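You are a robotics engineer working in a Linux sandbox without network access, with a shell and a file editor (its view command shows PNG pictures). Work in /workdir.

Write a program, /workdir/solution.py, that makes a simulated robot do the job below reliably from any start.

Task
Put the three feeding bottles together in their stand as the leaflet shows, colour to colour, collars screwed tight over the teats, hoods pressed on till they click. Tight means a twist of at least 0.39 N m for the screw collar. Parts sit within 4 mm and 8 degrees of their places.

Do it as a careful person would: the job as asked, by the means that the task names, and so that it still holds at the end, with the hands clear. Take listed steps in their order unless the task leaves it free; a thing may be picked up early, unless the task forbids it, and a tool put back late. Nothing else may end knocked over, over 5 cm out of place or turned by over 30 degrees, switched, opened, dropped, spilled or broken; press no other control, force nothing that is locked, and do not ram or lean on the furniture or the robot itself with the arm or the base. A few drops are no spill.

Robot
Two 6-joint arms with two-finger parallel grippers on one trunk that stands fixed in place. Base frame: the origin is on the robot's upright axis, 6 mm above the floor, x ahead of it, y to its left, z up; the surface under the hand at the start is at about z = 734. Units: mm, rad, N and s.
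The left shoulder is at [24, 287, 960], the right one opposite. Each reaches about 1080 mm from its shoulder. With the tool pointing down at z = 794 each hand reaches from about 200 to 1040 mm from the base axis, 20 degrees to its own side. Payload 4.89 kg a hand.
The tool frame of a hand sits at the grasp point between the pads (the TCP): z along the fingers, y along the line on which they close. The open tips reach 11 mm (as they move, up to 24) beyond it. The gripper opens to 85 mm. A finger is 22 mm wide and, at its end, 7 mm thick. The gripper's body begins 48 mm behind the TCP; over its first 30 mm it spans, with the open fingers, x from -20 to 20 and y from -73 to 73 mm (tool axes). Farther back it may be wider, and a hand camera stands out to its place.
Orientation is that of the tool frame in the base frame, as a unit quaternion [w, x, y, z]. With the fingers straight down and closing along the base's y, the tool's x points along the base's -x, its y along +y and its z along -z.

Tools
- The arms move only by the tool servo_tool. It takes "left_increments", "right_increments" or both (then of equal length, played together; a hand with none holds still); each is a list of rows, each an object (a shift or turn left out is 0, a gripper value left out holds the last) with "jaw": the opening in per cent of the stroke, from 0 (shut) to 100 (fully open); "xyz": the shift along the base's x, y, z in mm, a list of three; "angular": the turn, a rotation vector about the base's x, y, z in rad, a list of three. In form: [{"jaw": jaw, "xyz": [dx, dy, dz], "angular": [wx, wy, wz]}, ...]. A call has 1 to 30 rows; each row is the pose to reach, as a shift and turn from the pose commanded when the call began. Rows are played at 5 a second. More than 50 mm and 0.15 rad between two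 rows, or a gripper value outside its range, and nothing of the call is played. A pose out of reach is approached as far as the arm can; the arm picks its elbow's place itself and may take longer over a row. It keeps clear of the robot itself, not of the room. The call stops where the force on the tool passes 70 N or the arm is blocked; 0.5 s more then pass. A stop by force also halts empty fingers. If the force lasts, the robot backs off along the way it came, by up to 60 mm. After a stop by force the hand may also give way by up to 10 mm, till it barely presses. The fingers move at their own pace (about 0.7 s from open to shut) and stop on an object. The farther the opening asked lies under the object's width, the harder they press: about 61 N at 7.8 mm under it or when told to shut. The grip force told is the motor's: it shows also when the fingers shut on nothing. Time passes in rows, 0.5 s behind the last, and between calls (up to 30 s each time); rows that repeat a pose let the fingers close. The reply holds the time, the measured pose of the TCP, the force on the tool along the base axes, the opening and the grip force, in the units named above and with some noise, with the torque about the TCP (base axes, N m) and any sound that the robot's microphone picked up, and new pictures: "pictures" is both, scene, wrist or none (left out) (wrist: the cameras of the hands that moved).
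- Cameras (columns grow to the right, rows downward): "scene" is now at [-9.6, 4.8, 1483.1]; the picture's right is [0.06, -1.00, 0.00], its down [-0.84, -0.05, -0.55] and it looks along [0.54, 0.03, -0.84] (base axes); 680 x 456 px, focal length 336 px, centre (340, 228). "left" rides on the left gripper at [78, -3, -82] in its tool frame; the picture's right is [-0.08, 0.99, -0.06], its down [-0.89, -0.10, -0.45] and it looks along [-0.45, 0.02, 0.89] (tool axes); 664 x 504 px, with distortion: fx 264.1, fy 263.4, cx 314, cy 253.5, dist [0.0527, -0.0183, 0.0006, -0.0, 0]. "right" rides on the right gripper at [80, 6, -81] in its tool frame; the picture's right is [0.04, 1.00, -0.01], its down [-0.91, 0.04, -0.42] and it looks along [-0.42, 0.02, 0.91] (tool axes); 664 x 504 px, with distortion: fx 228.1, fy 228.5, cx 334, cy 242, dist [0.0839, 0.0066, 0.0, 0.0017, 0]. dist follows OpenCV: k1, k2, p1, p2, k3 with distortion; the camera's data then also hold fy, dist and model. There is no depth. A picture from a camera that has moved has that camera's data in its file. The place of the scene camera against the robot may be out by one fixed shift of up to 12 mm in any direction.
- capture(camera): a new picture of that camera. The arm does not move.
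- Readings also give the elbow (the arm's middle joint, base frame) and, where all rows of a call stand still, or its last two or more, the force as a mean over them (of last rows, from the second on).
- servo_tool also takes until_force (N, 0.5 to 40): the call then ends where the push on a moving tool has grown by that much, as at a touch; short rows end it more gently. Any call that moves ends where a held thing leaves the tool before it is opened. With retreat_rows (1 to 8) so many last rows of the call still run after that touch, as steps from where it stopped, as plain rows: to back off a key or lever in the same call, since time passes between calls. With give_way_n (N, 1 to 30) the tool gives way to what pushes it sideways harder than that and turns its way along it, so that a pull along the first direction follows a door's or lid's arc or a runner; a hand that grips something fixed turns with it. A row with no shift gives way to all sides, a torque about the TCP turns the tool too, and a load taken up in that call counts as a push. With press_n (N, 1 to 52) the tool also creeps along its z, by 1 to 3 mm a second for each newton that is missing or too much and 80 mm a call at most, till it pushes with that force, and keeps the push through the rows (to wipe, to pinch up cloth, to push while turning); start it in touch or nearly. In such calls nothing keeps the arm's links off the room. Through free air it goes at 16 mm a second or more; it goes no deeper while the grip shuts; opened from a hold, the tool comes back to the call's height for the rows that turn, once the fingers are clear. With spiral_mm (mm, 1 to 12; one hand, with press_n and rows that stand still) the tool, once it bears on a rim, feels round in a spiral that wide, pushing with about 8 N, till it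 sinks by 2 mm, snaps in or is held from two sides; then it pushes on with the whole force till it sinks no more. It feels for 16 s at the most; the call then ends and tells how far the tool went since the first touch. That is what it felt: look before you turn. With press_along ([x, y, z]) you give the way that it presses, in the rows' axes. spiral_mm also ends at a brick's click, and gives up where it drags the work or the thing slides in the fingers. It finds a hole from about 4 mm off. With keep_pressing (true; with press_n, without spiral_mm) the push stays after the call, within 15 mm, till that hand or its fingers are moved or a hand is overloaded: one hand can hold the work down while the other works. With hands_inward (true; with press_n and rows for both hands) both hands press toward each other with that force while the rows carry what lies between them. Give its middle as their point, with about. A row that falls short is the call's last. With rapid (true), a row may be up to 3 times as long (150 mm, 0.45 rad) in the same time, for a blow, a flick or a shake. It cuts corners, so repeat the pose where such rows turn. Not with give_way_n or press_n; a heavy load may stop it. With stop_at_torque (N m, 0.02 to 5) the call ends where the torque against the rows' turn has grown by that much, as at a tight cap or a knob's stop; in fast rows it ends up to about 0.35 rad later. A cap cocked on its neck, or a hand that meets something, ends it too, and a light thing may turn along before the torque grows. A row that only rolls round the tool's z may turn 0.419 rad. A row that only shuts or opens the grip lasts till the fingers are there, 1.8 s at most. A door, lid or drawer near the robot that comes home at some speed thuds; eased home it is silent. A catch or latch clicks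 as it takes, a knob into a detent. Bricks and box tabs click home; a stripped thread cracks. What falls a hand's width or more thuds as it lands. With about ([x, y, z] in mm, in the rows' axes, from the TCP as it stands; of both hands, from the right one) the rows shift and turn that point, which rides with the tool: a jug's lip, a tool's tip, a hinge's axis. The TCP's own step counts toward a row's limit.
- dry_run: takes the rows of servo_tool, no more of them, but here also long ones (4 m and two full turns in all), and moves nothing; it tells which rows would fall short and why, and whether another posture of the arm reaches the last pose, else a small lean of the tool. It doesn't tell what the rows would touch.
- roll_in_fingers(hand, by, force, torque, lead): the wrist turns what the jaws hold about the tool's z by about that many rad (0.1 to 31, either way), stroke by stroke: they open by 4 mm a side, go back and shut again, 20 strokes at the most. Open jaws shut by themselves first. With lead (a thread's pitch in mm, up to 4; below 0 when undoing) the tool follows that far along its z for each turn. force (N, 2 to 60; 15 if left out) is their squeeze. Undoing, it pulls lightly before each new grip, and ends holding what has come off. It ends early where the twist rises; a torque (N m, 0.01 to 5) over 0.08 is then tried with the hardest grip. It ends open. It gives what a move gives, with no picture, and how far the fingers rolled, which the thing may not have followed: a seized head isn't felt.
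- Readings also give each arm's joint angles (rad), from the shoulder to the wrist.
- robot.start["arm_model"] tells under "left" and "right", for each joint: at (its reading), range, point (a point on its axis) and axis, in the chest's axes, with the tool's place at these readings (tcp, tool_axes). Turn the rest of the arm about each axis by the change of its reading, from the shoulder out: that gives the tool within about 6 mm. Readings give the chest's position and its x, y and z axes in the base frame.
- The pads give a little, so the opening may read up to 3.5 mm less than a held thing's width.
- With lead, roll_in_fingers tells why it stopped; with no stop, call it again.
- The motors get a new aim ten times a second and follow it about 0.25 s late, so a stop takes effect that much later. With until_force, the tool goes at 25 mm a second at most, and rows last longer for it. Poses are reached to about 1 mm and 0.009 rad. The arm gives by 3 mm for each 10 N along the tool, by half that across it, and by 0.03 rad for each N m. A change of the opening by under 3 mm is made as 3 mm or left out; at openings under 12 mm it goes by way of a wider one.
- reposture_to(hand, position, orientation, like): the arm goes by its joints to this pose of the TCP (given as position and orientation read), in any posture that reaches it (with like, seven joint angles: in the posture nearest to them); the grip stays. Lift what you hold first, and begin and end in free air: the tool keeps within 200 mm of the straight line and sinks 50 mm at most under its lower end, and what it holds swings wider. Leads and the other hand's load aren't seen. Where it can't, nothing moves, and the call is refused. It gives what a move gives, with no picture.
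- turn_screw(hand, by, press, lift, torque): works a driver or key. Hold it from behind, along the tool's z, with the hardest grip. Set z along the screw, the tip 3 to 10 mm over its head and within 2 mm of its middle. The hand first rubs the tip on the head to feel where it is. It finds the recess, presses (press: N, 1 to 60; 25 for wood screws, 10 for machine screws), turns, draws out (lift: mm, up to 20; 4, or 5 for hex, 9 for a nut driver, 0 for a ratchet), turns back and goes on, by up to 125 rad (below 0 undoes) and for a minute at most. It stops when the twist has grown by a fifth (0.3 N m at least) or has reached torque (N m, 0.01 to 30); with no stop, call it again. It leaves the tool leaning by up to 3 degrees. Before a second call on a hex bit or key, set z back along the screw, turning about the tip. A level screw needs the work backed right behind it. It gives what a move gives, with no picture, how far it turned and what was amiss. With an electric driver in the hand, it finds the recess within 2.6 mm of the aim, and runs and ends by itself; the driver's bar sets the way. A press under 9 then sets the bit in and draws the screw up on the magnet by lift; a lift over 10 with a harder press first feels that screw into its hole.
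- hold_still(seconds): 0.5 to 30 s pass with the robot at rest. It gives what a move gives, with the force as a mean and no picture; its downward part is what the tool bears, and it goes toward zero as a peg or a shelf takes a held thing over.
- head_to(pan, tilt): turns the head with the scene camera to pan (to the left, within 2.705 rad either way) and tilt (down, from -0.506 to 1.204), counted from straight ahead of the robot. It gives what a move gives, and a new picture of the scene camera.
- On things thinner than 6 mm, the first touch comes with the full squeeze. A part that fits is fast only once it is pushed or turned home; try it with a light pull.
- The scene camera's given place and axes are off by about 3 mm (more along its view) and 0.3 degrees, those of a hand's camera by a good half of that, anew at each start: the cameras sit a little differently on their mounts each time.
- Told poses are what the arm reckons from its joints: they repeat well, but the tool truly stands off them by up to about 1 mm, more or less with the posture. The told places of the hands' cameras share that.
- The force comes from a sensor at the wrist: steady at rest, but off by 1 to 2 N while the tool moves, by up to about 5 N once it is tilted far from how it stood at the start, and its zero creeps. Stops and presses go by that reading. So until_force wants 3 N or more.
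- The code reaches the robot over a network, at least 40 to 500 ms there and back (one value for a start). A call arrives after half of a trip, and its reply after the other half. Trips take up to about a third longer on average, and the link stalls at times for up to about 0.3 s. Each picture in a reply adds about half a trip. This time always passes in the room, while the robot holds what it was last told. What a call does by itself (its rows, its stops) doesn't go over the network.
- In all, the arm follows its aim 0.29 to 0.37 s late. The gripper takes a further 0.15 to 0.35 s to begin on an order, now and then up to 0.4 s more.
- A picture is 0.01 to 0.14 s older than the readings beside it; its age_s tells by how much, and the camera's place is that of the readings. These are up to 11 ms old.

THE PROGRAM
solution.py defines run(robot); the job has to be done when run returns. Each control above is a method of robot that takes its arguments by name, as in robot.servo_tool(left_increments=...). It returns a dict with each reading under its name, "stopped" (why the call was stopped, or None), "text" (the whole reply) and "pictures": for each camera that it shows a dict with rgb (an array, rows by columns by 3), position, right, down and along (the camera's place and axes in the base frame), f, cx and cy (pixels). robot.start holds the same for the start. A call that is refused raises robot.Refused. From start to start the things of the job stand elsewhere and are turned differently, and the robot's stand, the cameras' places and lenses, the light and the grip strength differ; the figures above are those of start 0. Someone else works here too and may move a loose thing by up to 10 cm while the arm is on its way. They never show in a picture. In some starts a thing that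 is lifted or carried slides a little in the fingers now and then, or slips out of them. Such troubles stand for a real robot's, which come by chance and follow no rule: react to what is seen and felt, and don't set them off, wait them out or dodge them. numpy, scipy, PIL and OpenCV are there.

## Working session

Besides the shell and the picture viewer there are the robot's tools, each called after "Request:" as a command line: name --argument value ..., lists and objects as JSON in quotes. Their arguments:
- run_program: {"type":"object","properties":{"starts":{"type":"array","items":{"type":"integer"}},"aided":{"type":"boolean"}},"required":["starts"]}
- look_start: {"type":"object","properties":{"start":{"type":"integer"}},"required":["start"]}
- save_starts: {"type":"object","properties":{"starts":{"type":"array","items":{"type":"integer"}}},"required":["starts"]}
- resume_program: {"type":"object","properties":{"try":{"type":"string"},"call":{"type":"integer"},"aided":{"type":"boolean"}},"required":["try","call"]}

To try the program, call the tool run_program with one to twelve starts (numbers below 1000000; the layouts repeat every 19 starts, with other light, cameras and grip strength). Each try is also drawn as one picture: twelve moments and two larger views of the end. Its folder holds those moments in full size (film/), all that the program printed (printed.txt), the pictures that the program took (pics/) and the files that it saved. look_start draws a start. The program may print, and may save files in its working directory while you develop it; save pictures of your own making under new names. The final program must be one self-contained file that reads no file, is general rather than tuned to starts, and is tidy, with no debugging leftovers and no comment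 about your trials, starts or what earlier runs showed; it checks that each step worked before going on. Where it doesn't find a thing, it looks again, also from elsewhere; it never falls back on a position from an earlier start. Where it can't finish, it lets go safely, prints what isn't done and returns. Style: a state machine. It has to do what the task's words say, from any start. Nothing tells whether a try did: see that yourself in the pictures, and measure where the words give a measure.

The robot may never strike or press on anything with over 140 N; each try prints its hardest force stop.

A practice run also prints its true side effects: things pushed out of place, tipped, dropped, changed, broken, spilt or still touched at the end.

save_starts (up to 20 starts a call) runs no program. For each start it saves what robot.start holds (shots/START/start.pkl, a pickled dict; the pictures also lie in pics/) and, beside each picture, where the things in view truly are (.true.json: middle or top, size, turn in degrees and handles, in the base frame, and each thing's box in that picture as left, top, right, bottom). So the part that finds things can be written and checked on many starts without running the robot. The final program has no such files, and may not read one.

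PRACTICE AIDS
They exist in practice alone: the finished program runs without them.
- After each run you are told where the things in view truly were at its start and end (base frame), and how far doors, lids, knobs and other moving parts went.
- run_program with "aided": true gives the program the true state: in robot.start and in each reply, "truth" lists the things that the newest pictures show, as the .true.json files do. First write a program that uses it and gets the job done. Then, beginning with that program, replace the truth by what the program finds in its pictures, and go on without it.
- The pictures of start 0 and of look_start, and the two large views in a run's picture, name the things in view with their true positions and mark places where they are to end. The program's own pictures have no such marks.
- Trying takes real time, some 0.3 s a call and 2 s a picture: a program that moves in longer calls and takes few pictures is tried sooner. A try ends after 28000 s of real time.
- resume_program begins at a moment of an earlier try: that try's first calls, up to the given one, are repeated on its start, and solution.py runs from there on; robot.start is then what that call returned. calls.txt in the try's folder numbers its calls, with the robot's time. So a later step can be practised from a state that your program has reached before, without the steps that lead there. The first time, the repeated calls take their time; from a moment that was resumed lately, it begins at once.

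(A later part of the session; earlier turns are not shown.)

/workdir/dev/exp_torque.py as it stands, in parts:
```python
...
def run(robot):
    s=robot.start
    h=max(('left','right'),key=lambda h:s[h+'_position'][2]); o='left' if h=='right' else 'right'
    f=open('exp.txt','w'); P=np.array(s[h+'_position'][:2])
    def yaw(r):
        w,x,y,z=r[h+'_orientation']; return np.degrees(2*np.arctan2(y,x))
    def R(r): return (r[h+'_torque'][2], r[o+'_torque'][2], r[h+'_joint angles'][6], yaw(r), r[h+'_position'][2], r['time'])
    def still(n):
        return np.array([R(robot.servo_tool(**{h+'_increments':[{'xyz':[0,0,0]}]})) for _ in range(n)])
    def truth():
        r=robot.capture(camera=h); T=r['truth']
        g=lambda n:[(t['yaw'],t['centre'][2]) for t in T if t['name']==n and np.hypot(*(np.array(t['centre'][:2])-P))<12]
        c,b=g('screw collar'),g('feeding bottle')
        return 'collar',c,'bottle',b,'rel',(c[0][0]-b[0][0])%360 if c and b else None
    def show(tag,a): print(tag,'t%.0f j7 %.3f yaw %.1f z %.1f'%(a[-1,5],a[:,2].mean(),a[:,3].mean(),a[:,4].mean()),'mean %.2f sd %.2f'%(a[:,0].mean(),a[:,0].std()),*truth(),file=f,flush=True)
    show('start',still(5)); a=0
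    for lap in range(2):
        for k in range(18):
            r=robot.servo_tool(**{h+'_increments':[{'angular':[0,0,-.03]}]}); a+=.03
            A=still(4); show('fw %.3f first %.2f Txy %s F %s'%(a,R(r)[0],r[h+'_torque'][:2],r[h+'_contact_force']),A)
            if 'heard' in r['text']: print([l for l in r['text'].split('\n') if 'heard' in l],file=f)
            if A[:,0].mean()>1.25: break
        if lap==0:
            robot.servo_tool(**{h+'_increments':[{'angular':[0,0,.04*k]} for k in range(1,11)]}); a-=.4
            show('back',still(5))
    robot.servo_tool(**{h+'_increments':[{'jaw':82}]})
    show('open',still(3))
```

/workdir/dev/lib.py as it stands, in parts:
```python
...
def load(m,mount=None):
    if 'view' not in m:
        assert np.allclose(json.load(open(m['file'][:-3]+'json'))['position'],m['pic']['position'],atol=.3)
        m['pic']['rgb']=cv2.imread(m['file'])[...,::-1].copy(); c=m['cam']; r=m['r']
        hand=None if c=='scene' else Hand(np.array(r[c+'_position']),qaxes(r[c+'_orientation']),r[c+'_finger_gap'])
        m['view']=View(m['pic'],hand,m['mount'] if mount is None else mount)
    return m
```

Request:
run_program --starts '[608,609,610,611,612,613,614,615,616,617]'

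```text
start 608: the program ran to its end; ended at 1550 s after 608 calls; force stops 0; side effects: none; picture: runs/030_start608/film.png
truly, at the start (base frame, mm): bottle stand middle [534.0, 12.0, 748.0], turned 172.0 degrees; feeding bottle middle [672.0, 296.0, 782.0], turned -142.0 degrees; latex teat middle [550.0, 357.0, 757.0], turned -112.0 degrees; feeding bottle middle [339.0, 105.0, 782.0], turned 34.0 degrees; latex teat middle [301.0, -246.0, 757.0], turned 156.0 degrees; feeding bottle middle [439.0, 453.0, 782.0], turned -79.0 degrees; latex teat middle [424.0, 200.0, 757.0], turned -118.0 degrees; screw collar middle [291.0, -327.0, 745.0], turned -127.0 degrees; teat hood middle [617.0, 125.0, 757.0], turned -6.0 degrees; screw collar middle [552.0, -280.0, 745.0], turned 87.0 degrees; teat hood middle [414.0, -285.0, 757.0], turned -34.0 degrees; screw collar middle [580.0, -211.0, 745.0], turned 10.0 degrees; teat hood middle [408.0, -178.0, 757.0], turned 141.0 degrees; bottle leaflet middle [840.0, 25.0, 866.0], turned -105.0 degrees
truly, at the end (base frame, mm): bottle stand middle [535.0, 12.0, 748.0], turned 172.0 degrees; feeding bottle middle [623.0, -6.0, 788.0], turned -166.0 degrees; latex teat middle [445.0, 20.0, 854.0], turned -166.0 degrees; feeding bottle middle [534.0, 6.0, 788.0], turned 32.0 degrees; latex teat middle [624.0, -5.0, 854.0], turned 155.0 degrees; feeding bottle middle [444.0, 19.0, 788.0], turned -142.0 degrees; latex teat middle [534.0, 7.0, 854.0], turned -145.0 degrees; screw collar middle [623.0, -6.0, 837.0], turned 114.0 degrees; teat hood middle [623.0, -6.0, 866.0], turned -22.0 degrees; screw collar middle [534.0, 6.0, 837.0], turned -13.0 degrees; teat hood middle [534.0, 6.0, 866.0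], turned 3.0 degrees; screw collar middle [444.0, 19.0, 837.0], turned -136.0 degrees; teat hood middle [444.0, 19.0, 866.0], turned 147.0 degrees
Done.

start 609: the program ran to its end; ended at 1270 s after 636 calls; force stops 0; side effects: none; picture: runs/030_start609/film.png
truly, at the start (base frame, mm): bottle stand middle [446.0, 92.0, 760.0], turned 77.0 degrees; feeding bottle middle [389.0, 454.0, 794.0], turned 86.0 degrees; latex teat middle [609.0, 7.0, 770.0], turned -46.0 degrees; feeding bottle middle [648.0, 58.0, 794.0], turned 127.0 degrees; latex teat middle [331.0, 362.0, 770.0], turned 156.0 degrees; feeding bottle middle [503.0, 325.0, 794.0], turned -166.0 degrees; latex teat middle [458.0, -253.0, 770.0], turned -55.0 degrees; screw collar middle [646.0, -325.0, 758.0], turned 166.0 degrees; teat hood middle [699.0, 433.0, 770.0], turned -83.0 degrees; screw collar middle [553.0, -142.0, 758.0], turned 130.0 degrees; teat hood middle [330.0, 123.0, 770.0], turned -144.0 degrees; screw collar middle [339.0, -237.0, 758.0], turned 126.0 degrees; teat hood middle [448.0, -342.0, 770.0], turned -4.0 degrees; bottle leaflet middle [813.0, 119.0, 884.0], turned -84.0 degrees
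truly, at the end (base frame, mm): bottle stand middle [446.0, 92.0, 760.0], turned 77.0 degrees; feeding bottle middle [421.0, 2.0, 801.0], turned 17.0 degrees; feeding bottle middle [442.0, 92.0, 801.0], turned 84.0 degrees; feeding bottle middle [463.0, 182.0, 801.0], turned 176.0 degrees; screw collar middle [421.0, 2.0, 849.0], turned -6.0 degrees; teat hood middle [421.0, 2.0, 879.0], turned -157.0 degrees; screw collar middle [442.0, 92.0, 849.0], turned -78.0 degrees; teat hood middle [442.0, 92.0, 879.0], turned -157.0 degrees; screw collar middle [463.0, 182.0, 849.0], turned -30.0 degrees; teat hood middle [463.0, 182.0, 879.0], turned 65.0 degrees
Done.

start 610: the program ran to its end; ended at 1422 s after 606 calls; force stops 0; side effects: none; picture: runs/030_start610/film.png
truly, at the start (base frame, mm): bottle stand middle [762.0, -148.0, 749.0], turned -80.0 degrees; feeding bottle middle [855.0, 15.0, 781.0], turned -166.0 degrees; latex teat middle [617.0, 53.0, 758.0], turned -78.0 degrees; feeding bottle middle [725.0, 45.0, 781.0], turned 98.0 degrees; latex teat middle [647.0, -110.0, 758.0], turned 95.0 degrees; feeding bottle middle [675.0, 263.0, 781.0], turned 8.0 degrees; latex teat middle [641.0, 181.0, 758.0], turned 65.0 degrees; screw collar middle [763.0, -342.0, 747.0], turned 164.0 degrees; teat hood middle [703.0, -419.0, 758.0], turned -5.0 degrees; screw collar middle [628.0, -267.0, 747.0], turned -42.0 degrees; teat hood middle [733.0, -511.0, 758.0], turned 72.0 degrees; screw collar middle [822.0, -559.0, 747.0], turned -120.0 degrees; teat hood middle [557.0, 249.0, 758.0], turned -88.0 degrees
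truly, at the end (base frame, mm): bottle stand middle [762.0, -148.0, 749.0], turned -80.0 degrees; feeding bottle middle [752.0, -63.0, 787.0], turned -127.0 degrees; latex teat middle [768.0, -147.0, 848.0], turned -91.0 degrees; feeding bottle middle [767.0, -147.0, 787.0], turned 85.0 degrees; latex teat middle [753.0, -62.0, 848.0], turned 145.0 degrees; feeding bottle middle [782.0, -231.0, 787.0], turned -60.0 degrees; screw collar middle [752.0, -62.0, 832.0], turned 143.0 degrees; teat hood middle [752.0, -62.0, 859.0], turned 40.0 degrees; screw collar middle [767.0, -147.0, 832.0], turned -27.0 degrees; teat hood middle [767.0, -147.0, 859.0], turned 139.0 degrees; screw collar middle [782.0, -231.0, 832.0], turned -160.0 degrees; teat hood middle [782.0, -231.0, 859.0], turned -169.0 degrees
seat: a part slipped out of the fingers
pick: the fingers missed the hood
Done.

start 611: the program ran to its end; ended at 1803 s after 768 calls; force stops 0; side effects: none; picture: runs/030_start611/film.png
truly, at the start (base frame, mm): bottle stand middle [562.0, -122.0, 758.0], turned -43.0 degrees; feeding bottle middle [475.0, 310.0, 793.0], turned 0.0 degrees; latex teat middle [421.0, 153.0, 768.0], turned -149.0 degrees; feeding bottle middle [650.0, 335.0, 793.0], turned -18.0 degrees; latex teat middle [399.0, 18.0, 768.0], turned 3.0 degrees; feeding bottle middle [685.0, 70.0, 793.0], turned -169.0 degrees; latex teat middle [726.0, 208.0, 768.0], turned -48.0 degrees; screw collar middle [428.0, -299.0, 756.0], turned 140.0 degrees; teat hood middle [366.0, -438.0, 768.0], turned -15.0 degrees; screw collar middle [338.0, -296.0, 756.0], turned -51.0 degrees; teat hood middle [489.0, -556.0, 768.0], turned 143.0 degrees; screw collar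 middle [555.0, -369.0, 756.0], turned 53.0 degrees; teat hood middle [514.0, 170.0, 768.0], turned 124.0 degrees; bottle leaflet middle [847.0, -181.0, 876.0], turned -104.0 degrees
truly, at the end (base frame, mm): bottle stand middle [563.0, -120.0, 758.0], turned -42.0 degrees; feeding bottle middle [495.0, -53.0, 800.0], turned -69.0 degrees; latex teat middle [636.0, -181.0, 867.0], turned -171.0 degrees; feeding bottle middle [568.0, -117.0, 800.0], turned -63.0 degrees; latex teat middle [568.0, -117.0, 867.0], turned -14.0 degrees; feeding bottle middle [636.0, -181.0, 800.0], turned 168.0 degrees; screw collar middle [495.0, -53.0, 850.0], turned -158.0 degrees; teat hood middle [495.0, -53.0, 880.0], turned 17.0 degrees; screw collar middle [568.0, -117.0, 850.0], turned 39.0 degrees; teat hood middle [568.0, -117.0, 880.0], turned 175.0 degrees; screw collar middle [636.0, -181.0, 850.0], turned 178.0 degrees; teat hood middle [636.0, -181.0, 880.0], turned 81.0 degrees
pick: the blue bottle is not where it was
seat: the amber teat does not go in
Done.

start 612: the program ran to its end; ended at 1400 s after 634 calls; force stops 0; side effects: none; picture: runs/030_start612/film.png
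truly, at the start (base frame, mm): bottle stand middle [657.0, -139.0, 751.0], turned -109.0 degrees; feeding bottle middle [733.0, 100.0, 784.0], turned -146.0 degrees; latex teat middle [453.0, -23.0, 760.0], turned 135.0 degrees; feeding bottle middle [527.0, 331.0, 784.0], turned 97.0 degrees; latex teat middle [554.0, 194.0, 760.0], turned -141.0 degrees; feeding bottle middle [636.0, 40.0, 784.0], turned -5.0 degrees; latex teat middle [624.0, -521.0, 760.0], turned -151.0 degrees; screw collar middle [485.0, -264.0, 749.0], turned 72.0 degrees; teat hood middle [643.0, -424.0, 760.0], turned 63.0 degrees; screw collar middle [421.0, -137.0, 749.0], turned -118.0 degrees; teat hood middle [468.0, 75.0, 760.0], turned -120.0 degrees; screw collar middle [377.0, -270.0, 749.0], turned 112.0 degrees; teat hood middle [485.0, -168.0, 760.0], turned -3.0 degrees; bottle leaflet middle [890.0, -197.0, 880.0], turned -93.0 degrees
truly, at the end (base frame, mm): bottle stand middle [659.0, -138.0, 751.0], turned -109.0 degrees; feeding bottle middle [693.0, -57.0, 790.0], turned -151.0 degrees; latex teat middle [694.0, -56.0, 853.0], turned 103.0 degrees; feeding bottle middle [666.0, -141.0, 790.0], turned 30.0 degrees; latex teat middle [665.0, -142.0, 853.0], turned -173.0 degrees; feeding bottle middle [635.0, -223.0, 790.0], turned -46.0 degrees; latex teat middle [635.0, -222.0, 853.0], turned -91.0 degrees; screw collar middle [693.0, -57.0, 837.0], turned 42.0 degrees; teat hood middle [693.0, -57.0, 865.0], turned 105.0 degrees; screw collar middle [666.0, -141.0, 837.0], turned -63.0 degrees; teat hood middle [666.0, -141.0, 865.0], turned -139.0 degrees; screw collar middle [635.0, -223.0, 837.0], turned 167.0 degrees; teat hood middle [635.0, -223.0, 865.0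], turned -15.0 degrees
pick: the fingers missed the collar
Done.

start 613: the program ran to its end; ended at 1381 s after 569 calls; force stops 0; side effects: none; picture: runs/030_start613/film.png
truly, at the start (base frame, mm): bottle stand middle [628.0, 132.0, 749.0], turned 72.0 degrees; feeding bottle middle [775.0, 97.0, 785.0], turned 61.0 degrees; latex teat middle [351.0, -336.0, 759.0], turned 92.0 degrees; feeding bottle middle [700.0, 314.0, 785.0], turned -12.0 degrees; latex teat middle [493.0, 205.0, 759.0], turned 156.0 degrees; feeding bottle middle [497.0, 69.0, 785.0], turned -41.0 degrees; latex teat middle [468.0, -68.0, 759.0], turned 86.0 degrees; screw collar middle [530.0, -126.0, 746.0], turned 76.0 degrees; teat hood middle [607.0, -284.0, 759.0], turned -73.0 degrees; screw collar middle [539.0, -331.0, 746.0], turned 26.0 degrees; teat hood middle [623.0, 373.0, 759.0], turned -28.0 degrees; screw collar middle [392.0, -123.0, 746.0], turned -69.0 degrees; teat hood middle [662.0, -158.0, 759.0], turned -158.0 degrees
truly, at the end (base frame, mm): bottle stand middle [629.0, 132.0, 749.0], turned 72.0 degrees; feeding bottle middle [595.0, 44.0, 791.0], turned 38.0 degrees; latex teat middle [596.0, 44.0, 861.0], turned 141.0 degrees; feeding bottle middle [625.0, 134.0, 791.0], turned -31.0 degrees; feeding bottle middle [656.0, 225.0, 791.0], turned -9.0 degrees; screw collar middle [595.0, 44.0, 843.0], turned -12.0 degrees; teat hood middle [595.0, 44.0, 874.0], turned -45.0 degrees; screw collar middle [625.0, 134.0, 843.0], turned -46.0 degrees; teat hood middle [625.0, 134.0, 874.0], turned -16.0 degrees; screw collar middle [656.0, 225.0, 843.0], turned -104.0 degrees; teat hood middle [656.0, 225.0, 874.0], turned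 -124.0 degrees
Done.

start 614: the program ran to its end; ended at 1354 s after 604 calls; force stops 0; side effects: none; picture: runs/030_start614/film.png
truly, at the start (base frame, mm): bottle stand middle [463.0, -178.0, 747.0], turned -110.0 degrees; feeding bottle middle [524.0, 260.0, 780.0], turned -93.0 degrees; latex teat middle [384.0, -351.0, 756.0], turned -85.0 degrees; feeding bottle middle [627.0, 129.0, 780.0], turned -140.0 degrees; latex teat middle [569.0, -2.0, 756.0], turned 87.0 degrees; feeding bottle middle [480.0, 94.0, 780.0], turned -148.0 degrees; latex teat middle [372.0, 46.0, 756.0], turned -167.0 degrees; screw collar middle [339.0, -263.0, 745.0], turned -118.0 degrees; teat hood middle [586.0, -281.0, 756.0], turned 156.0 degrees; screw collar middle [402.0, -56.0, 745.0], turned -175.0 degrees; teat hood middle [619.0, -204.0, 756.0], turned -34.0 degrees; screw collar middle [375.0, -535.0, 745.0], turned 39.0 degrees; teat hood middle [721.0, 167.0, 756.0], turned -95.0 degrees; bottle leaflet middle [812.0, -135.0, 872.0], turned -96.0 degrees
truly, at the end (base frame, mm): bottle stand middle [465.0, -178.0, 747.0], turned -110.0 degrees; feeding bottle middle [499.0, -98.0, 785.0], turned -162.0 degrees; feeding bottle middle [470.0, -178.0, 785.0], turned -172.0 degrees; feeding bottle middle [439.0, -262.0, 785.0], turned 165.0 degrees; screw collar middle [499.0, -98.0, 832.0], turned -148.0 degrees; teat hood middle [499.0, -98.0, 860.0], turned 151.0 degrees; screw collar middle [470.0, -178.0, 832.0], turned 124.0 degrees; teat hood middle [470.0, -178.0, 860.0], turned -24.0 degrees; screw collar middle [439.0, -262.0, 832.0], turned 9.0 degrees; teat hood middle [439.0, -262.0, 860.0], turned -143.0 degrees
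Done.

start 615: the program ran to its end; ended at 1128 s after 531 calls; force stops 0; side effects: none; picture: runs/030_start615/film.png
truly, at the start (base frame, mm): bottle stand middle [446.0, 81.0, 758.0], turned -76.0 degrees; feeding bottle middle [557.0, 323.0, 793.0], turned -61.0 degrees; latex teat middle [486.0, 451.0, 768.0], turned 32.0 degrees; feeding bottle middle [598.0, 194.0, 793.0], turned -19.0 degrees; latex teat middle [329.0, -124.0, 768.0], turned -55.0 degrees; feeding bottle middle [574.0, 115.0, 793.0], turned -142.0 degrees; latex teat middle [288.0, 161.0, 768.0], turned 117.0 degrees; screw collar middle [462.0, -298.0, 755.0], turned -141.0 degrees; teat hood middle [398.0, -171.0, 768.0], turned 34.0 degrees; screw collar middle [577.0, -222.0, 755.0], turned -12.0 degrees; teat hood middle [332.0, 256.0, 768.0], turned -63.0 degrees; screw collar middle [283.0, -34.0, 755.0], turned -72.0 degrees; teat hood middle [336.0, -365.0, 768.0], turned -82.0 degrees; bottle leaflet middle [789.0, 51.0, 875.0], turned -87.0 degrees
truly, at the end (base frame, mm): bottle stand middle [447.0, 81.0, 758.0], turned -76.0 degrees; feeding bottle middle [430.0, 176.0, 800.0], turned -67.0 degrees; feeding bottle middle [452.0, 84.0, 800.0], turned -38.0 degrees; latex teat middle [475.0, -9.0, 868.0], turned -41.0 degrees; feeding bottle middle [476.0, -9.0, 800.0], turned 157.0 degrees; screw collar middle [430.0, 176.0, 851.0], turned -92.0 degrees; teat hood middle [430.0, 176.0, 881.0], turned 71.0 degrees; screw collar middle [452.0, 84.0, 850.0], turned 32.0 degrees; teat hood middle [452.0, 84.0, 881.0], turned -80.0 degrees; screw collar middle [476.0, -9.0, 850.0], turned -39.0 degrees; teat hood middle [476.0, -9.0, 881.0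], turned -9.0 degrees
Done.

start 616: the program ran to its end; ended at 1485 s after 809 calls; force stops 0; side effects: none; picture: runs/030_start616/film.png
truly, at the start (base frame, mm): bottle stand middle [656.0, -30.0, 758.0], turned -84.0 degrees; feeding bottle middle [492.0, 143.0, 790.0], turned 89.0 degrees; latex teat middle [503.0, -264.0, 767.0], turned 103.0 degrees; feeding bottle middle [543.0, 319.0, 790.0], turned 58.0 degrees; latex teat middle [433.0, 176.0, 767.0], turned 63.0 degrees; feeding bottle middle [419.0, -117.0, 790.0], turned -124.0 degrees; latex teat middle [474.0, -41.0, 767.0], turned -63.0 degrees; screw collar middle [623.0, -431.0, 755.0], turned -33.0 degrees; teat hood middle [410.0, -290.0, 766.0], turned -157.0 degrees; screw collar middle [493.0, -534.0, 755.0], turned -164.0 degrees; teat hood middle [491.0, 218.0, 766.0], turned -32.0 degrees; screw collar middle [466.0, -342.0, 755.0], turned 7.0 degrees; teat hood middle [661.0, -283.0, 766.0], turned 92.0 degrees
truly, at the end (base frame, mm): bottle stand middle [656.0, -30.0, 758.0], turned -84.0 degrees; feeding bottle middle [652.0, 57.0, 796.0], turned 80.0 degrees; feeding bottle middle [660.0, -32.0, 796.0], turned -13.0 degrees; latex teat middle [660.0, -32.0, 859.0], turned -29.0 degrees; feeding bottle middle [671.0, -119.0, 796.0], turned -123.0 degrees; latex teat middle [672.0, -119.0, 859.0], turned -80.0 degrees; screw collar middle [652.0, 57.0, 843.0], turned -22.0 degrees; teat hood middle [652.0, 57.0, 870.0], turned -127.0 degrees; screw collar middle [660.0, -32.0, 843.0], turned -155.0 degrees; teat hood middle [660.0, -32.0, 870.0], turned -26.0 degrees; screw collar middle [671.0, -119.0, 843.0], turned 22.0 degrees; teat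 hood middle [671.0, -119.0, 870.0], turned 121.0 degrees
Done.

start 617: the program ran to its end; ended at 1558 s after 742 calls; force stops 0; side effects: none; picture: runs/030_start617/film.png
truly, at the start (base frame, mm): bottle stand middle [628.0, 19.0, 759.0], turned -77.0 degrees; feeding bottle middle [682.0, 325.0, 793.0], turned 92.0 degrees; latex teat middle [510.0, 19.0, 769.0], turned 23.0 degrees; feeding bottle middle [522.0, 277.0, 793.0], turned 135.0 degrees; latex teat middle [441.0, 312.0, 769.0], turned -2.0 degrees; feeding bottle middle [489.0, 102.0, 793.0], turned 26.0 degrees; latex teat middle [700.0, 178.0, 769.0], turned 25.0 degrees; screw collar middle [633.0, -454.0, 757.0], turned 24.0 degrees; teat hood middle [623.0, -265.0, 768.0], turned 146.0 degrees; screw collar middle [694.0, -179.0, 757.0], turned 107.0 degrees; teat hood middle [506.0, -91.0, 768.0], turned 41.0 degrees; screw collar middle [822.0, -114.0, 757.0], turned -165.0 degrees; teat hood middle [528.0, -311.0, 768.0], turned 61.0 degrees
truly, at the end (base frame, mm): bottle stand middle [632.0, 22.0, 759.0], turned -77.0 degrees; feeding bottle middle [618.0, 114.0, 800.0], turned 59.0 degrees; latex teat middle [658.0, -66.0, 866.0], turned 14.0 degrees; feeding bottle middle [638.0, 26.0, 800.0], turned 104.0 degrees; feeding bottle middle [658.0, -65.0, 800.0], turned 4.0 degrees; latex teat middle [638.0, 26.0, 866.0], turned 6.0 degrees; screw collar middle [618.0, 114.0, 849.0], turned 108.0 degrees; teat hood middle [618.0, 114.0, 878.0], turned -179.0 degrees; screw collar middle [638.0, 26.0, 849.0], turned 161.0 degrees; teat hood middle [638.0, 26.0, 878.0], turned 83.0 degrees; screw collar middle [658.0, -65.0, 849.0], turned -92.0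 degrees; teat hood middle [658.0, -65.0, 878.0], turned 96.0 degrees
seat: the pink collar does not go in
Done.
```

```bash
cd /workdir && python3 dev/audit.py 030; for r in runs/030_*; do echo $r $(grep -h " nip " $r/log.txt | awk '{print $1":"$4}') grip $(grep -h "jaw" $r/log.txt | grep -o "g [0-9.]* [0-9.]*" | awk '{if($3>m)m=$3}END{print m}'); done
```

```text
030_start608 ['0.94', '0.85', '0.86'] snaps 3 off 1.9 189:spiral collar; 221:collar slid [0.1, -0.3, 0.7] -13.2; 226:spiral collar
030_start609 ['0.91', '0.96', '0.86'] snaps 3 off 2.3 145:teat slid [0.0, 0.5, 0.8] -12.7; 207:spiral collar; 618:== CENTRE
030_start610 ['0.91', '0.98', '0.88'] snaps 3 off 1.3 69:thud; 70: a part slipped out of the fingers; 122:bottle slid [-0.6, 0.3, 0.4] 12.0; 222:spiral collar; 242:spiral collar; 514: the fingers missed the hood
030_start611 ['0.93', '0.98', '0.91'] snaps 3 off 2.0 98: the blue bottle is not where it was; 186:teat slid [-0.0, 0.1, 9.3] 0.3; 191:spiral teat; 191:lowered False [-0.7 -1.2 -9.3] ; 199:spiral teat; 199:lowered False [ -1.1  -1.8 -10.3] ; 206:spiral teat; 206:lowered False [ -0.7  -2.1 -12.4] ; 207: the amber teat does not go in; 209:== SET_DOWN; 280:teat slid [-0.0, -0.3, 4.4] 0.1; 283:slid True; 290:spiral teat; 331:spiral collar
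030_start612 ['0.91', '1.01', '0.92'] snaps 3 off 2.5 182: the fingers missed the collar; 535:spiral hood; 616:== CENTRE
030_start613 ['0.90', '0.90', '0.98'] snaps 3 off 2.3 476:hood slid [-0.0, -0.4, -6.1] -0.2; 479:slid True
030_start614 ['1.01', '1.12', '1.06'] snaps 3 off 1.8 550:hood slid [-0.0, 0.3, -4.3] 0.0; 586:== CENTRE
030_start615 ['1.07', '0.93', '1.16'] snaps 3 off 1.8 205:spiral collar; 513:== CENTRE
030_start616 ['0.86', '0.85', '0.93'] snaps 3 off 2.1 187:spiral collar; 224:spiral collar; 792:== CENTRE
030_start617 ['1.02', '1.10', '0.98'] snaps 3 off 2.2 207:spiral collar; 207:lowered False [-1.6  0.4  8.8] ; 215:spiral collar; 215:lowered False [-0.8  0.7  9.4] ; 222:spiral collar; 222:lowered False [-1.1  1.8  9.3] ; 223: the pink collar does not go in; 225:== SET_DOWN; 276:collar slid [2.1, -0.0, -1.0] 1.0; 281:spiral collar
runs/030_start608 335:0.94 441:0.85 535:0.86 grip 36.6
runs/030_start609 298:0.30 327:0.91 407:0.96 512:0.86 grip 67.6
runs/030_start610 318:0.91 388:0.98 477:0.88 grip 93.9
runs/030_start611 467:0.24 533:0.54 550:0.93 624:0.98 690:0.91 grip 34.5
runs/030_start612 318:0.91 408:1.01 490:0.00 511:0.92 grip 40.2
runs/030_start613 292:0.90 375:0.90 457:0.98 grip 63.3
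runs/030_start614 273:1.01 343:1.12 473:0.41 490:1.06 grip 59.4
runs/030_start615 268:1.07 340:0.93 407:1.16 grip 66.4
runs/030_start616 357:-0.17 392:0.86 522:0.30 598:0.21 633:0.85 721:0.93 grip 34.2
runs/030_start617 409:0.36 435:0.25 465:1.02 532:1.10 636:0.98 grip 94.8
```

View /workdir/runs/030_start611/film.png

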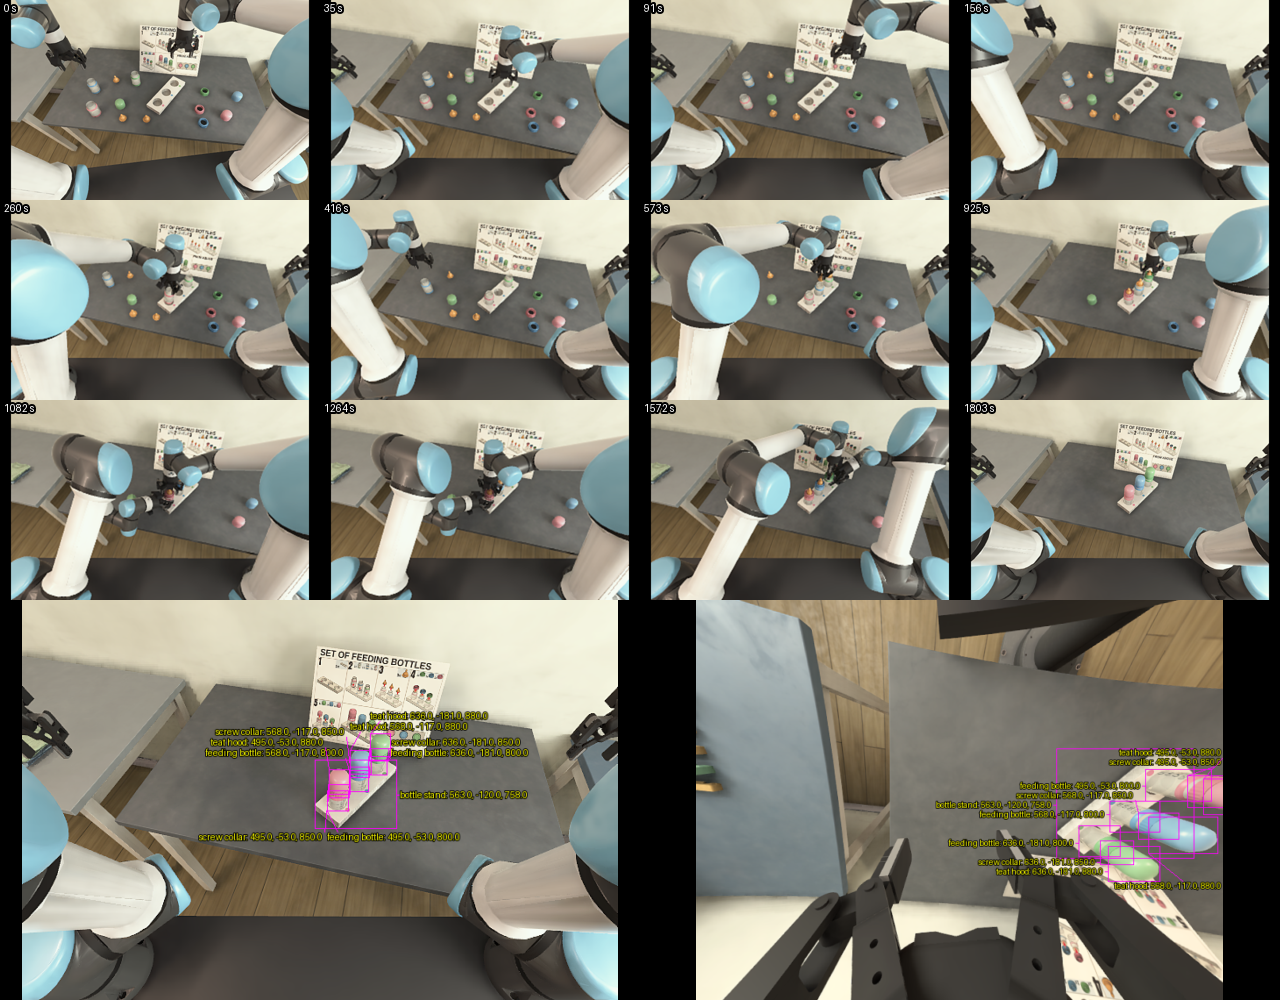

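```bash
cd /workdir && cat > dev/nips.py <<'P'
import sys,glob,pickle,numpy as np
for d in sorted(sum((glob.glob(f'/workdir/runs/{r}*') for r in sys.argv[1:]),[])):
    s,rec=pickle.load(open(d+'/rec.pkl','rb')); print('##',d.split('/')[-1]); line='';still=[];tot=0;j0=None;innip=False
    for n,(name,k,r) in enumerate(rec,1):
        if name!='servo_tool': continue
        h='left' if 'left_increments' in k else 'right'; rows=k[h+'_increments']; T=r[h+'_torque'][2]; j=r[h+'_joint angles'][6]
        if innip and rows==[{'xyz':[0.0,0.0,0.0]}] and not 'pictures' in k: still.append(T); continue
        if still: line+='(%.2f~%.2f)'%(np.mean(still),np.std(still)); still=[]
        if k.get('stop_at_torque')==0.3:
            pj=rec[n-2][2][h+'_joint angles'][6]; tot+=abs(j-pj)
            line+=' [%d %.1f%s]'%(n,tot,'S' if r['stopped'] else '') if (r['stopped'] or abs(T)>.2) else ''
        elif rows==[{'angular':[0.0,0.0,-0.03]}]: innip=True; tot+=.03; line+=' %.1f'%T
        else:
            innip=False
            if 'pictures' in k and line: print(line,'total %.2f'%tot); line='';tot=0
P
python3 dev/nips.py 030
```

```text
## 030_start608
 [321 14.8S] 0.0 0.2 0.6(0.64~0.18) 1.4(0.93~0.19) total 14.93
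 [397 14.7S] 0.4 0.8(0.77~0.05) 1.0(0.49~0.35) 0.2 0.8(0.54~0.11) 0.9(0.75~0.06) 1.1(0.84~0.10) 1.0(0.81~0.11) 1.2(0.85~0.12) total 15.01
 [516 15.0S] 0.2 0.8(0.55~0.16) 1.2(0.74~0.12) 1.3(0.87~0.09) total 15.09
## 030_start609
 [276 15.6S] 0.0 -0.0 0.1 0.0 -0.1 -0.0 -0.1 0.0 0.0 -0.1 0.1 0.5(0.21~0.22) [302 16.1S] 0.3 0.6(0.46~0.09) 0.9(0.57~0.12) 0.9(0.71~0.12) 1.3(0.89~0.21) total 16.28
 [388 16.0S] 0.1 0.8(0.55~0.06) 0.9(0.80~0.13) 1.1(0.95~0.10) total 16.11
 [469 15.8S] 0.3 0.7(0.66~0.08) 0.9(0.76~0.07) 0.8(0.71~0.02) 0.6(0.51~0.02) 0.8(0.73~0.06) 0.9(0.78~0.15) 1.1(0.89~0.19) total 16.08
## 030_start610
 [305 12.9S] 0.1 0.6(0.64~0.15) 0.9(0.91~0.13) total 12.95
 [375 13.2S] -0.0 0.7(0.36~0.07) 1.2(0.97~0.23) total 13.32
 [450 12.6S] 0.0 0.1 0.0 0.0 0.0 -0.0 0.1 -0.1 -0.1 0.6(0.26~0.11) 0.6(0.51~0.09) 1.3(0.88~0.10) total 12.99
## 030_start611
 [395 10.9S] 0.2 0.7(0.57~0.09) 0.9(0.54~0.06) 0.9(0.55~0.11) 0.8(0.61~0.12) 0.9(0.60~0.19) 1.0(0.57~0.11) 0.7(0.59~0.16) 0.8(0.59~0.19) 0.8(0.54~0.21) 0.8(0.52~0.05) 0.8(0.38~0.19) [471 11.3S] 0.7(0.09~0.32) 0.1 0.5 1.2(0.58~0.25) 0.7(0.54~0.38) 1.1(0.40~0.28) 0.9(0.43~0.31) 1.0(0.64~0.19) 1.0(0.56~0.15) 0.8(0.56~0.32) -0.0 1.0(0.53~0.37) [537 11.7S] 0.1 0.6(0.58~0.23) 1.1(0.94~0.22) total 11.78
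 [599 11.0S] 0.2 0.8(0.54~0.06) 0.6(0.68~0.15) 0.9(0.80~0.11) 1.2(0.99~0.21) total 11.17
 [682 10.6S] 0.1 0.5 1.2(0.93~0.13) total 10.69
## 030_start612
 [311 12.8S] 0.5 1.0(0.91~0.13) total 12.84
 [384 12.0S] 0.5(0.19~0.15) 0.6(0.49~0.14) 0.7(0.61~0.08) 1.2(1.02~0.13) total 12.13
 [473 12.0S] 0.0 0.1 0.1 0.0 0.0 0.0 0.0 0.0 0.0 0.0 0.1 0.1(0.01~0.05) [494 12.4S] 0.1 0.0 0.0 0.0 0.2 0.7(0.69~0.14) 1.0(0.93~0.08) total 12.58
## 030_start613
 [279 14.3S] 0.4 0.8(0.77~0.13) 1.1(0.89~0.09) total 14.38
 [350 14.2S] 0.4 0.5(0.23~0.14) 0.6(0.61~0.04) 0.9(0.74~0.11) 1.2(0.90~0.14) total 14.32
 [432 14.3S] 0.4 0.7(0.58~0.07) 1.0(0.67~0.12) 1.0(0.76~0.13) 1.1(0.99~0.14) total 14.50
## 030_start614
 [261 14.0S] 0.5(0.62~0.17) 0.8(1.03~0.06) total 14.11
 [330 14.1S] 0.4 0.7(0.69~0.18) 1.2(1.13~0.19) total 14.20
 [401 14.1S] 0.4 1.0(0.68~0.12) 0.8(0.63~0.15) 0.8(0.58~0.17) 0.8(0.55~0.08) 0.8(0.66~0.18) 1.1(0.67~0.15) 0.8(0.57~0.18) 0.9(0.69~0.29) 0.7(0.53~0.06) 0.6(0.45~0.06) 1.1(0.56~0.25) [477 14.5S] 0.3 0.8(0.84~0.15) 1.3(1.08~0.17) total 14.58
## 030_start615
 [255 11.9S] 0.0 0.7(0.67~0.23) 1.1(1.08~0.09) total 12.00
 [321 12.0S] 0.1 0.5(0.62~0.08) 0.9(0.78~0.14) 1.2(0.94~0.15) total 12.09
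 [394 12.2S] -0.1 0.8(0.83~0.17) 1.1(1.17~0.21) total 12.32
## 030_start616
 [290 13.2S] 0.2 0.7(0.41~0.15) 0.8(0.68~0.08) 0.9(0.67~0.12) 0.9(0.63~0.18) 0.9(0.75~0.11) 0.8(0.57~0.28) 0.6(0.25~0.19) 0.4 0.9(0.59~0.11) 0.8(0.30~0.11) 0.7(-0.00~0.20) [361 13.6S] 0.3 0.8(0.77~0.09) 1.0(0.73~0.16) 0.7(0.78~0.06) 1.0(0.57~0.23) 0.8(0.86~0.10) total 13.75
 [450 13.1S] -0.1 0.7(0.24~0.37) 0.7(0.42~0.16) 0.7(0.54~0.28) 0.8(0.67~0.10) 1.0(0.56~0.21) 0.9(0.74~0.18) 0.9(0.73~0.12) 0.9(0.71~0.10) 0.9(0.72~0.10) 0.8(0.61~0.11) 0.9(0.50~0.22) [526 13.4S] 0.2 0.6(0.28~0.17) 0.5(0.23~0.09) 0.7(0.30~0.07) 0.5(0.33~0.06) 0.7(0.37~0.14) 0.8(0.44~0.09) 0.8(0.56~0.08) 0.7(0.48~0.12) 0.9(0.62~0.08) 0.8(0.62~0.16) 0.8(0.33~0.23) [602 13.8S] 0.2 1.1(0.66~0.10) 1.0(0.61~0.09) 0.9(0.70~0.13) 1.0(0.69~0.13) 1.1(0.86~0.13) total 14.00
 [690 13.3S] 0.1 0.5(0.54~0.12) 0.9(0.77~0.04) 1.0(0.81~0.07) 1.0(0.84~0.07) 1.1(0.94~0.11) total 13.49
## 030_start617
 [357 11.5S] 0.3 0.5(0.26~0.16) 0.6(0.43~0.30) 0.7(0.36~0.20) 0.3 0.8(0.73~0.18) 1.2(0.72~0.22) 0.9(0.48~0.32) 0.2 0.8(0.20~0.21) 0.3 0.5(0.38~0.13) [413 11.9S] -0.1 0.3 0.4 0.4 -0.0 0.2 0.1 1.0(0.04~0.53) -0.4 -0.2 0.2 0.3(0.27~0.26) [439 12.3S] 0.9(0.09~0.35) 0.6(0.32~0.29) 0.4 0.4 0.6(0.38~0.16) 1.5(1.04~0.45) total 12.47
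 [518 11.6S] 0.5 0.2 1.0(0.78~0.23) 0.8(1.10~0.07) total 11.67
 [586 11.9S] 0.0 0.4 0.6(0.39~0.11) 0.9(0.42~0.25) 1.0(0.48~0.31) 0.6(0.25~0.12) 0.5(0.56~0.37) 0.9(0.69~0.36) 0.8(0.75~0.28) 0.8(0.97~0.29) total 12.17
```

```bash
cd /workdir && cp solution.py keep/solution_030_dev.py; grep -E "^(43[6-9]|46[4-9]|47[0-4]) " runs/030_start617/log.txt | cut -c1-170; echo; grep -E "^(60[0-2]|63[2-9]|64[0-2]) " runs/030_start616/log.txt | cut -c1-170
python3 - <<'P'
s=open('/workdir/dev/exp_torque.py').read()
i=s.index("    show('start'")
s=s[:i]+'''    show('start',still(2))
    robot.servo_tool(**{o+'_increments':[{'jaw':82}]})
    for _ in range(3): robot.hold_still(seconds=30)
    show('waited',still(2))
    robot.servo_tool(**{o+'_increments':[{'jaw':0}]})
    robot.servo_tool(**{h+'_increments':[{'jaw':0}]})
    show('gripped',still(5)); a=0
    for k in range(10):
        r=robot.servo_tool(**{h+'_increments':[{'angular':[0,0,-.03]}]}); a+=.03
        A=still(4); show('fw %.3f first %.2f Txy %s F %s'%(a,R(r)[0],r[h+'_torque'][:2],r[h+'_contact_force']),A)
        if A[:,0].mean()>1.0: break
    for k in range(10):
        r=robot.servo_tool(**{h+'_increments':[{'angular':[0,0,.04]}]}); a-=.04
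        A=still(3); show('bk %.3f first %.2f Txy %s F %s'%(a,R(r)[0],r[h+'_torque'][:2],r[h+'_contact_force']),A)
'''
open('/workdir/solution.py','w').write(s); open('/workdir/dev/exp_lasting.py','w').write(s)
P
```

```text
436 t968    . r 1 jaw  [615.  112.3 862.1] F [ 0.1  0.6 -0.2] Tz 0.01 g 68.9 0.1 j7 -1.004
437 t969    . r 3  {'stop_at_torque': 0.2} [614.9 111.2 862.2] F [ 0.3  0.7 -0.4] Tz 0.02 g 68.9 0.0 j7 -1.415
438 t972    . r 1 jaw  [615.3 111.4 862.3] F [-0.7  0.8  3.3] Tz -0.52 g 54.3 93.8 j7 -1.417
439 t973    . r 21  {'stop_at_torque': 0.3} [615.2 111.6 862.2] F [-3.5 -2.9  2.8] Tz -0.15 g 54.3 93.7 j7 -1.407 stopped in row 2 (right hand): the torque grew by the am
464 t997    . r 1   [615.  111.9 862.1] F [ 1.4  0.5 -0.4] Tz 1.08 g 54.0 93.1 j7 -1.246
465 t998    . r 1   [615.  111.9 862.1] F [ 2.5  3.3 -0.3] Tz 0.16 g 54.0 93.7 j7 -1.246
465 t998 nip 1.02 []
466 t1000    . r 1 jaw  [615.2 111.8 862.1] F [ 0.1  0.7 -0.2] Tz 0.0 g 68.9 0.2 j7 -1.246
466 t1000 TWIST 1.02
467 t1001    . r 3   [615.3 112.2 902.5] F [ 0.9  0.3 -0.6] Tz -0.01 g 69.1 0.1 j7 -1.248
468 t1003    . r 5   [626.7 177.  967.4] F [ 0.3 -0.3 -0.5] Tz 0.01 g 68.9 0.1 j7 -0.738
469 t1004    . r 1  {'pictures': 'wrist'} [627.1 176.8 967.6] F [ 0.   0.  -0.2] Tz 0.0 g 68.9 0.0 j7 -0.742
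470 t1005    . r 3   [615.  111.4 944.4] F [ 0.   0.4 -0.3] Tz 0.0 g 68.9 0.0 j7 -0.801
471 t1006    . r 1  {'pictures': 'wrist'} [615.  111.7 943.4] F [ 0.2  0.6 -0.5] Tz 0.02 g 68.9 0.1 j7 -0.801
471 t1006 locate pink collar [614.7 113.  848.9] tilt 0.0  shift [-0.5  1.2 -2.4] 0.64
471 t1006 relyaw []
472 t1010    . r 18   [ 419.1 -559.8 1065.2] F [0.2 0.7 0.2] Tz -0.02 g 68.9 0.1 j7 -0.733
473 t1012    . l 1 jaw  [619.4 120.3 801.7] F [-2.8  0.2  0.6] Tz 0.34 g 68.9 0.1 j7 0.408
474 t1014    . l 8   [618.6 120.2 912.1] F [-2.8  0.4  0. ] Tz 0.33 g 68.9 0.1 j7 0.387
474 t1014 == HOLD tighten blue right

600 t1092    . l 3  {'stop_at_torque': 0.2} [661.6 -29.6 857.7] F [ 0.1 -0.2  0.2] Tz 0.0 g 65.5 0.1 j7 1.41
601 t1094    . l 1 jaw  [661.9 -29.3 857.8] F [-3.   0.3  1.2] Tz 0.15 g 51.5 34.1 j7 1.41
602 t1095    . l 27  {'stop_at_torque': 0.3} [661.9 -29.6 857.3] F [-1.1  1.1  0.6] Tz -0.05 g 51.5 33.8 j7 1.396 stopped in row 3 (left hand): the torque grew by the amo
632 t1125    . l 1   [661.6 -30.  857.4] F [-0.7 -1.   1. ] Tz 0.7 g 51.5 32.9 j7 1.244
633 t1126    . l 1   [661.6 -30.  857.4] F [-0.4 -1.4  0.8] Tz 0.8 g 51.5 33.6 j7 1.243
633 t1126 nip 0.85 []
634 t1128    . l 1 jaw  [661.7 -29.8 857.4] F [-0.1  0.5  1.3] Tz 0.01 g 65.9 0.1 j7 1.223
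634 t1128 TWIST 0.85
635 t1129    . l 3   [661.7 -29.7 897.5] F [0.2 0.3 0.6] Tz -0.02 g 65.9 0.0 j7 1.222
636 t1131    . l 6   [725.3 -20.2 938.8] F [-0.1  0.4  0.4] Tz 0.0 g 65.9 0.0 j7 0.55
637 t1132    . l 1  {'pictures': 'wrist'} [725.2 -20.2 938.7] F [-0.1  0.4  0. ] Tz -0.01 g 65.9 0.1 j7 0.552
638 t1134    . l 3   [660.9 -29.3 938.8] F [-0.3  0.1  0.8] Tz 0.01 g 65.9 0.1 j7 0.599
639 t1135    . l 1  {'pictures': 'wrist'} [660.9 -29.4 938.8] F [-0.2 -0.4  0.7] Tz 0.0 g 65.9 0.0 j7 0.599
639 t1135 locate blue collar [660.7 -30.9 844.2] tilt 0.0  shift [ 0.4 -1.4 -1.7] 0.86
639 t1135 relyaw []
640 t1139    . l 17   [ 419.8  560.1 1065.4] F [ 0.1 -0.5  0.8] Tz 0.0 g 65.9 0.2 j7 -0.726
641 t1141    . r 1 jaw  [652.6 -30.8 804.7] F [-1.5  0.5  4.3] Tz -0.05 g 66.3 0.1 j7 0.227
642 t1144    . r 8   [653.4 -31.1 913.7] F [-1.2  0.7  3.5] Tz -0.08 g 66.3 0.1 j7 0.255
642 t1144 == HOLD tighten green right
```

Request:
resume_program --try "030_start617" --call 466 --aided true

```text
start 617: the program ran to its end; ended at 1153 s after 74 calls; force stops 0; side effects: wr bottle pink is still touched; wr collar pink is still touched; picture: runs/031_start617/film.png
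truly, at the start (base frame, mm): bottle stand middle [628.0, 19.0, 759.0], turned -77.0 degrees; feeding bottle middle [682.0, 325.0, 793.0], turned 92.0 degrees; latex teat middle [510.0, 19.0, 769.0], turned 23.0 degrees; feeding bottle middle [522.0, 277.0, 793.0], turned 135.0 degrees; latex teat middle [441.0, 312.0, 769.0], turned -2.0 degrees; feeding bottle middle [489.0, 102.0, 793.0], turned 26.0 degrees; latex teat middle [700.0, 178.0, 769.0], turned 25.0 degrees; screw collar middle [633.0, -454.0, 757.0], turned 24.0 degrees; teat hood middle [623.0, -265.0, 768.0], turned 146.0 degrees; screw collar middle [694.0, -179.0, 757.0], turned 107.0 degrees; teat hood middle [506.0, -91.0, 768.0], turned 41.0 degrees; screw collar middle [822.0, -114.0, 757.0], turned -165.0 degrees; teat hood middle [528.0, -311.0, 768.0], turned 61.0 degrees
truly, at the end (base frame, mm): bottle stand middle [630.0, 21.0, 759.0], turned -77.0 degrees; feeding bottle middle [615.0, 113.0, 800.0], turned 60.0 degrees; latex teat middle [656.0, -68.0, 866.0], turned 22.0 degrees; feeding bottle middle [635.0, 23.0, 800.0], turned 103.0 degrees; latex teat middle [615.0, 113.0, 866.0], turned -17.0 degrees; feeding bottle middle [656.0, -67.0, 800.0], turned 9.0 degrees; latex teat middle [636.0, 23.0, 866.0], turned 5.0 degrees; screw collar middle [615.0, 113.0, 849.0], turned 125.0 degrees; teat hood middle [623.0, -265.0, 768.0], turned 146.0 degrees; screw collar middle [635.0, 23.0, 854.0], turned 105.0 degrees; teat hood middle [506.0, -91.0, 768.0], turned 41.0 degrees; screw collar middle [656.0, -67.0, 854.0], turned -122.0 degrees; bottle leaflet middle [984.0, -3.0, 883.0], turned -67.0 degrees
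```

Request:
resume_program --try "030_start616" --call 634 --aided true

```text
start 616: the program ran to its end; ended at 1330 s after 128 calls; force stops 0; side effects: wr bottle blue is still touched; wr collar blue is still touched; picture: runs/032_start616/film.png
truly, at the start (base frame, mm): bottle stand middle [656.0, -30.0, 758.0], turned -84.0 degrees; feeding bottle middle [492.0, 143.0, 790.0], turned 89.0 degrees; latex teat middle [503.0, -264.0, 767.0], turned 103.0 degrees; feeding bottle middle [543.0, 319.0, 790.0], turned 58.0 degrees; latex teat middle [433.0, 176.0, 767.0], turned 63.0 degrees; feeding bottle middle [419.0, -117.0, 790.0], turned -124.0 degrees; latex teat middle [474.0, -41.0, 767.0], turned -63.0 degrees; screw collar middle [623.0, -431.0, 755.0], turned -33.0 degrees; teat hood middle [410.0, -290.0, 766.0], turned -157.0 degrees; screw collar middle [493.0, -534.0, 755.0], turned -164.0 degrees; teat hood middle [491.0, 218.0, 766.0], turned -32.0 degrees; screw collar middle [466.0, -342.0, 755.0], turned 7.0 degrees; teat hood middle [661.0, -283.0, 766.0], turned 92.0 degrees
truly, at the end (base frame, mm): bottle stand middle [656.0, -31.0, 758.0], turned -84.0 degrees; feeding bottle middle [652.0, 56.0, 796.0], turned 80.0 degrees; latex teat middle [652.0, 56.0, 859.0], turned 118.0 degrees; feeding bottle middle [659.0, -31.0, 796.0], turned -18.0 degrees; latex teat middle [659.0, -32.0, 859.0], turned -33.0 degrees; feeding bottle middle [671.0, -116.0, 796.0], turned -118.0 degrees; latex teat middle [672.0, -116.0, 859.0], turned -74.0 degrees; screw collar middle [652.0, 56.0, 843.0], turned -23.0 degrees; teat hood middle [410.0, -290.0, 766.0], turned -157.0 degrees; screw collar middle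 [659.0, -32.0, 843.0], turned -157.0 degrees; teat hood middle [491.0, 218.0, 766.0], turned -32.0 degrees; screw collar middle [671.0, -116.0, 849.0], turned 74.0 degrees; bottle leaflet middle [917.0, -134.0, 880.0], turned -99.0 degrees
```

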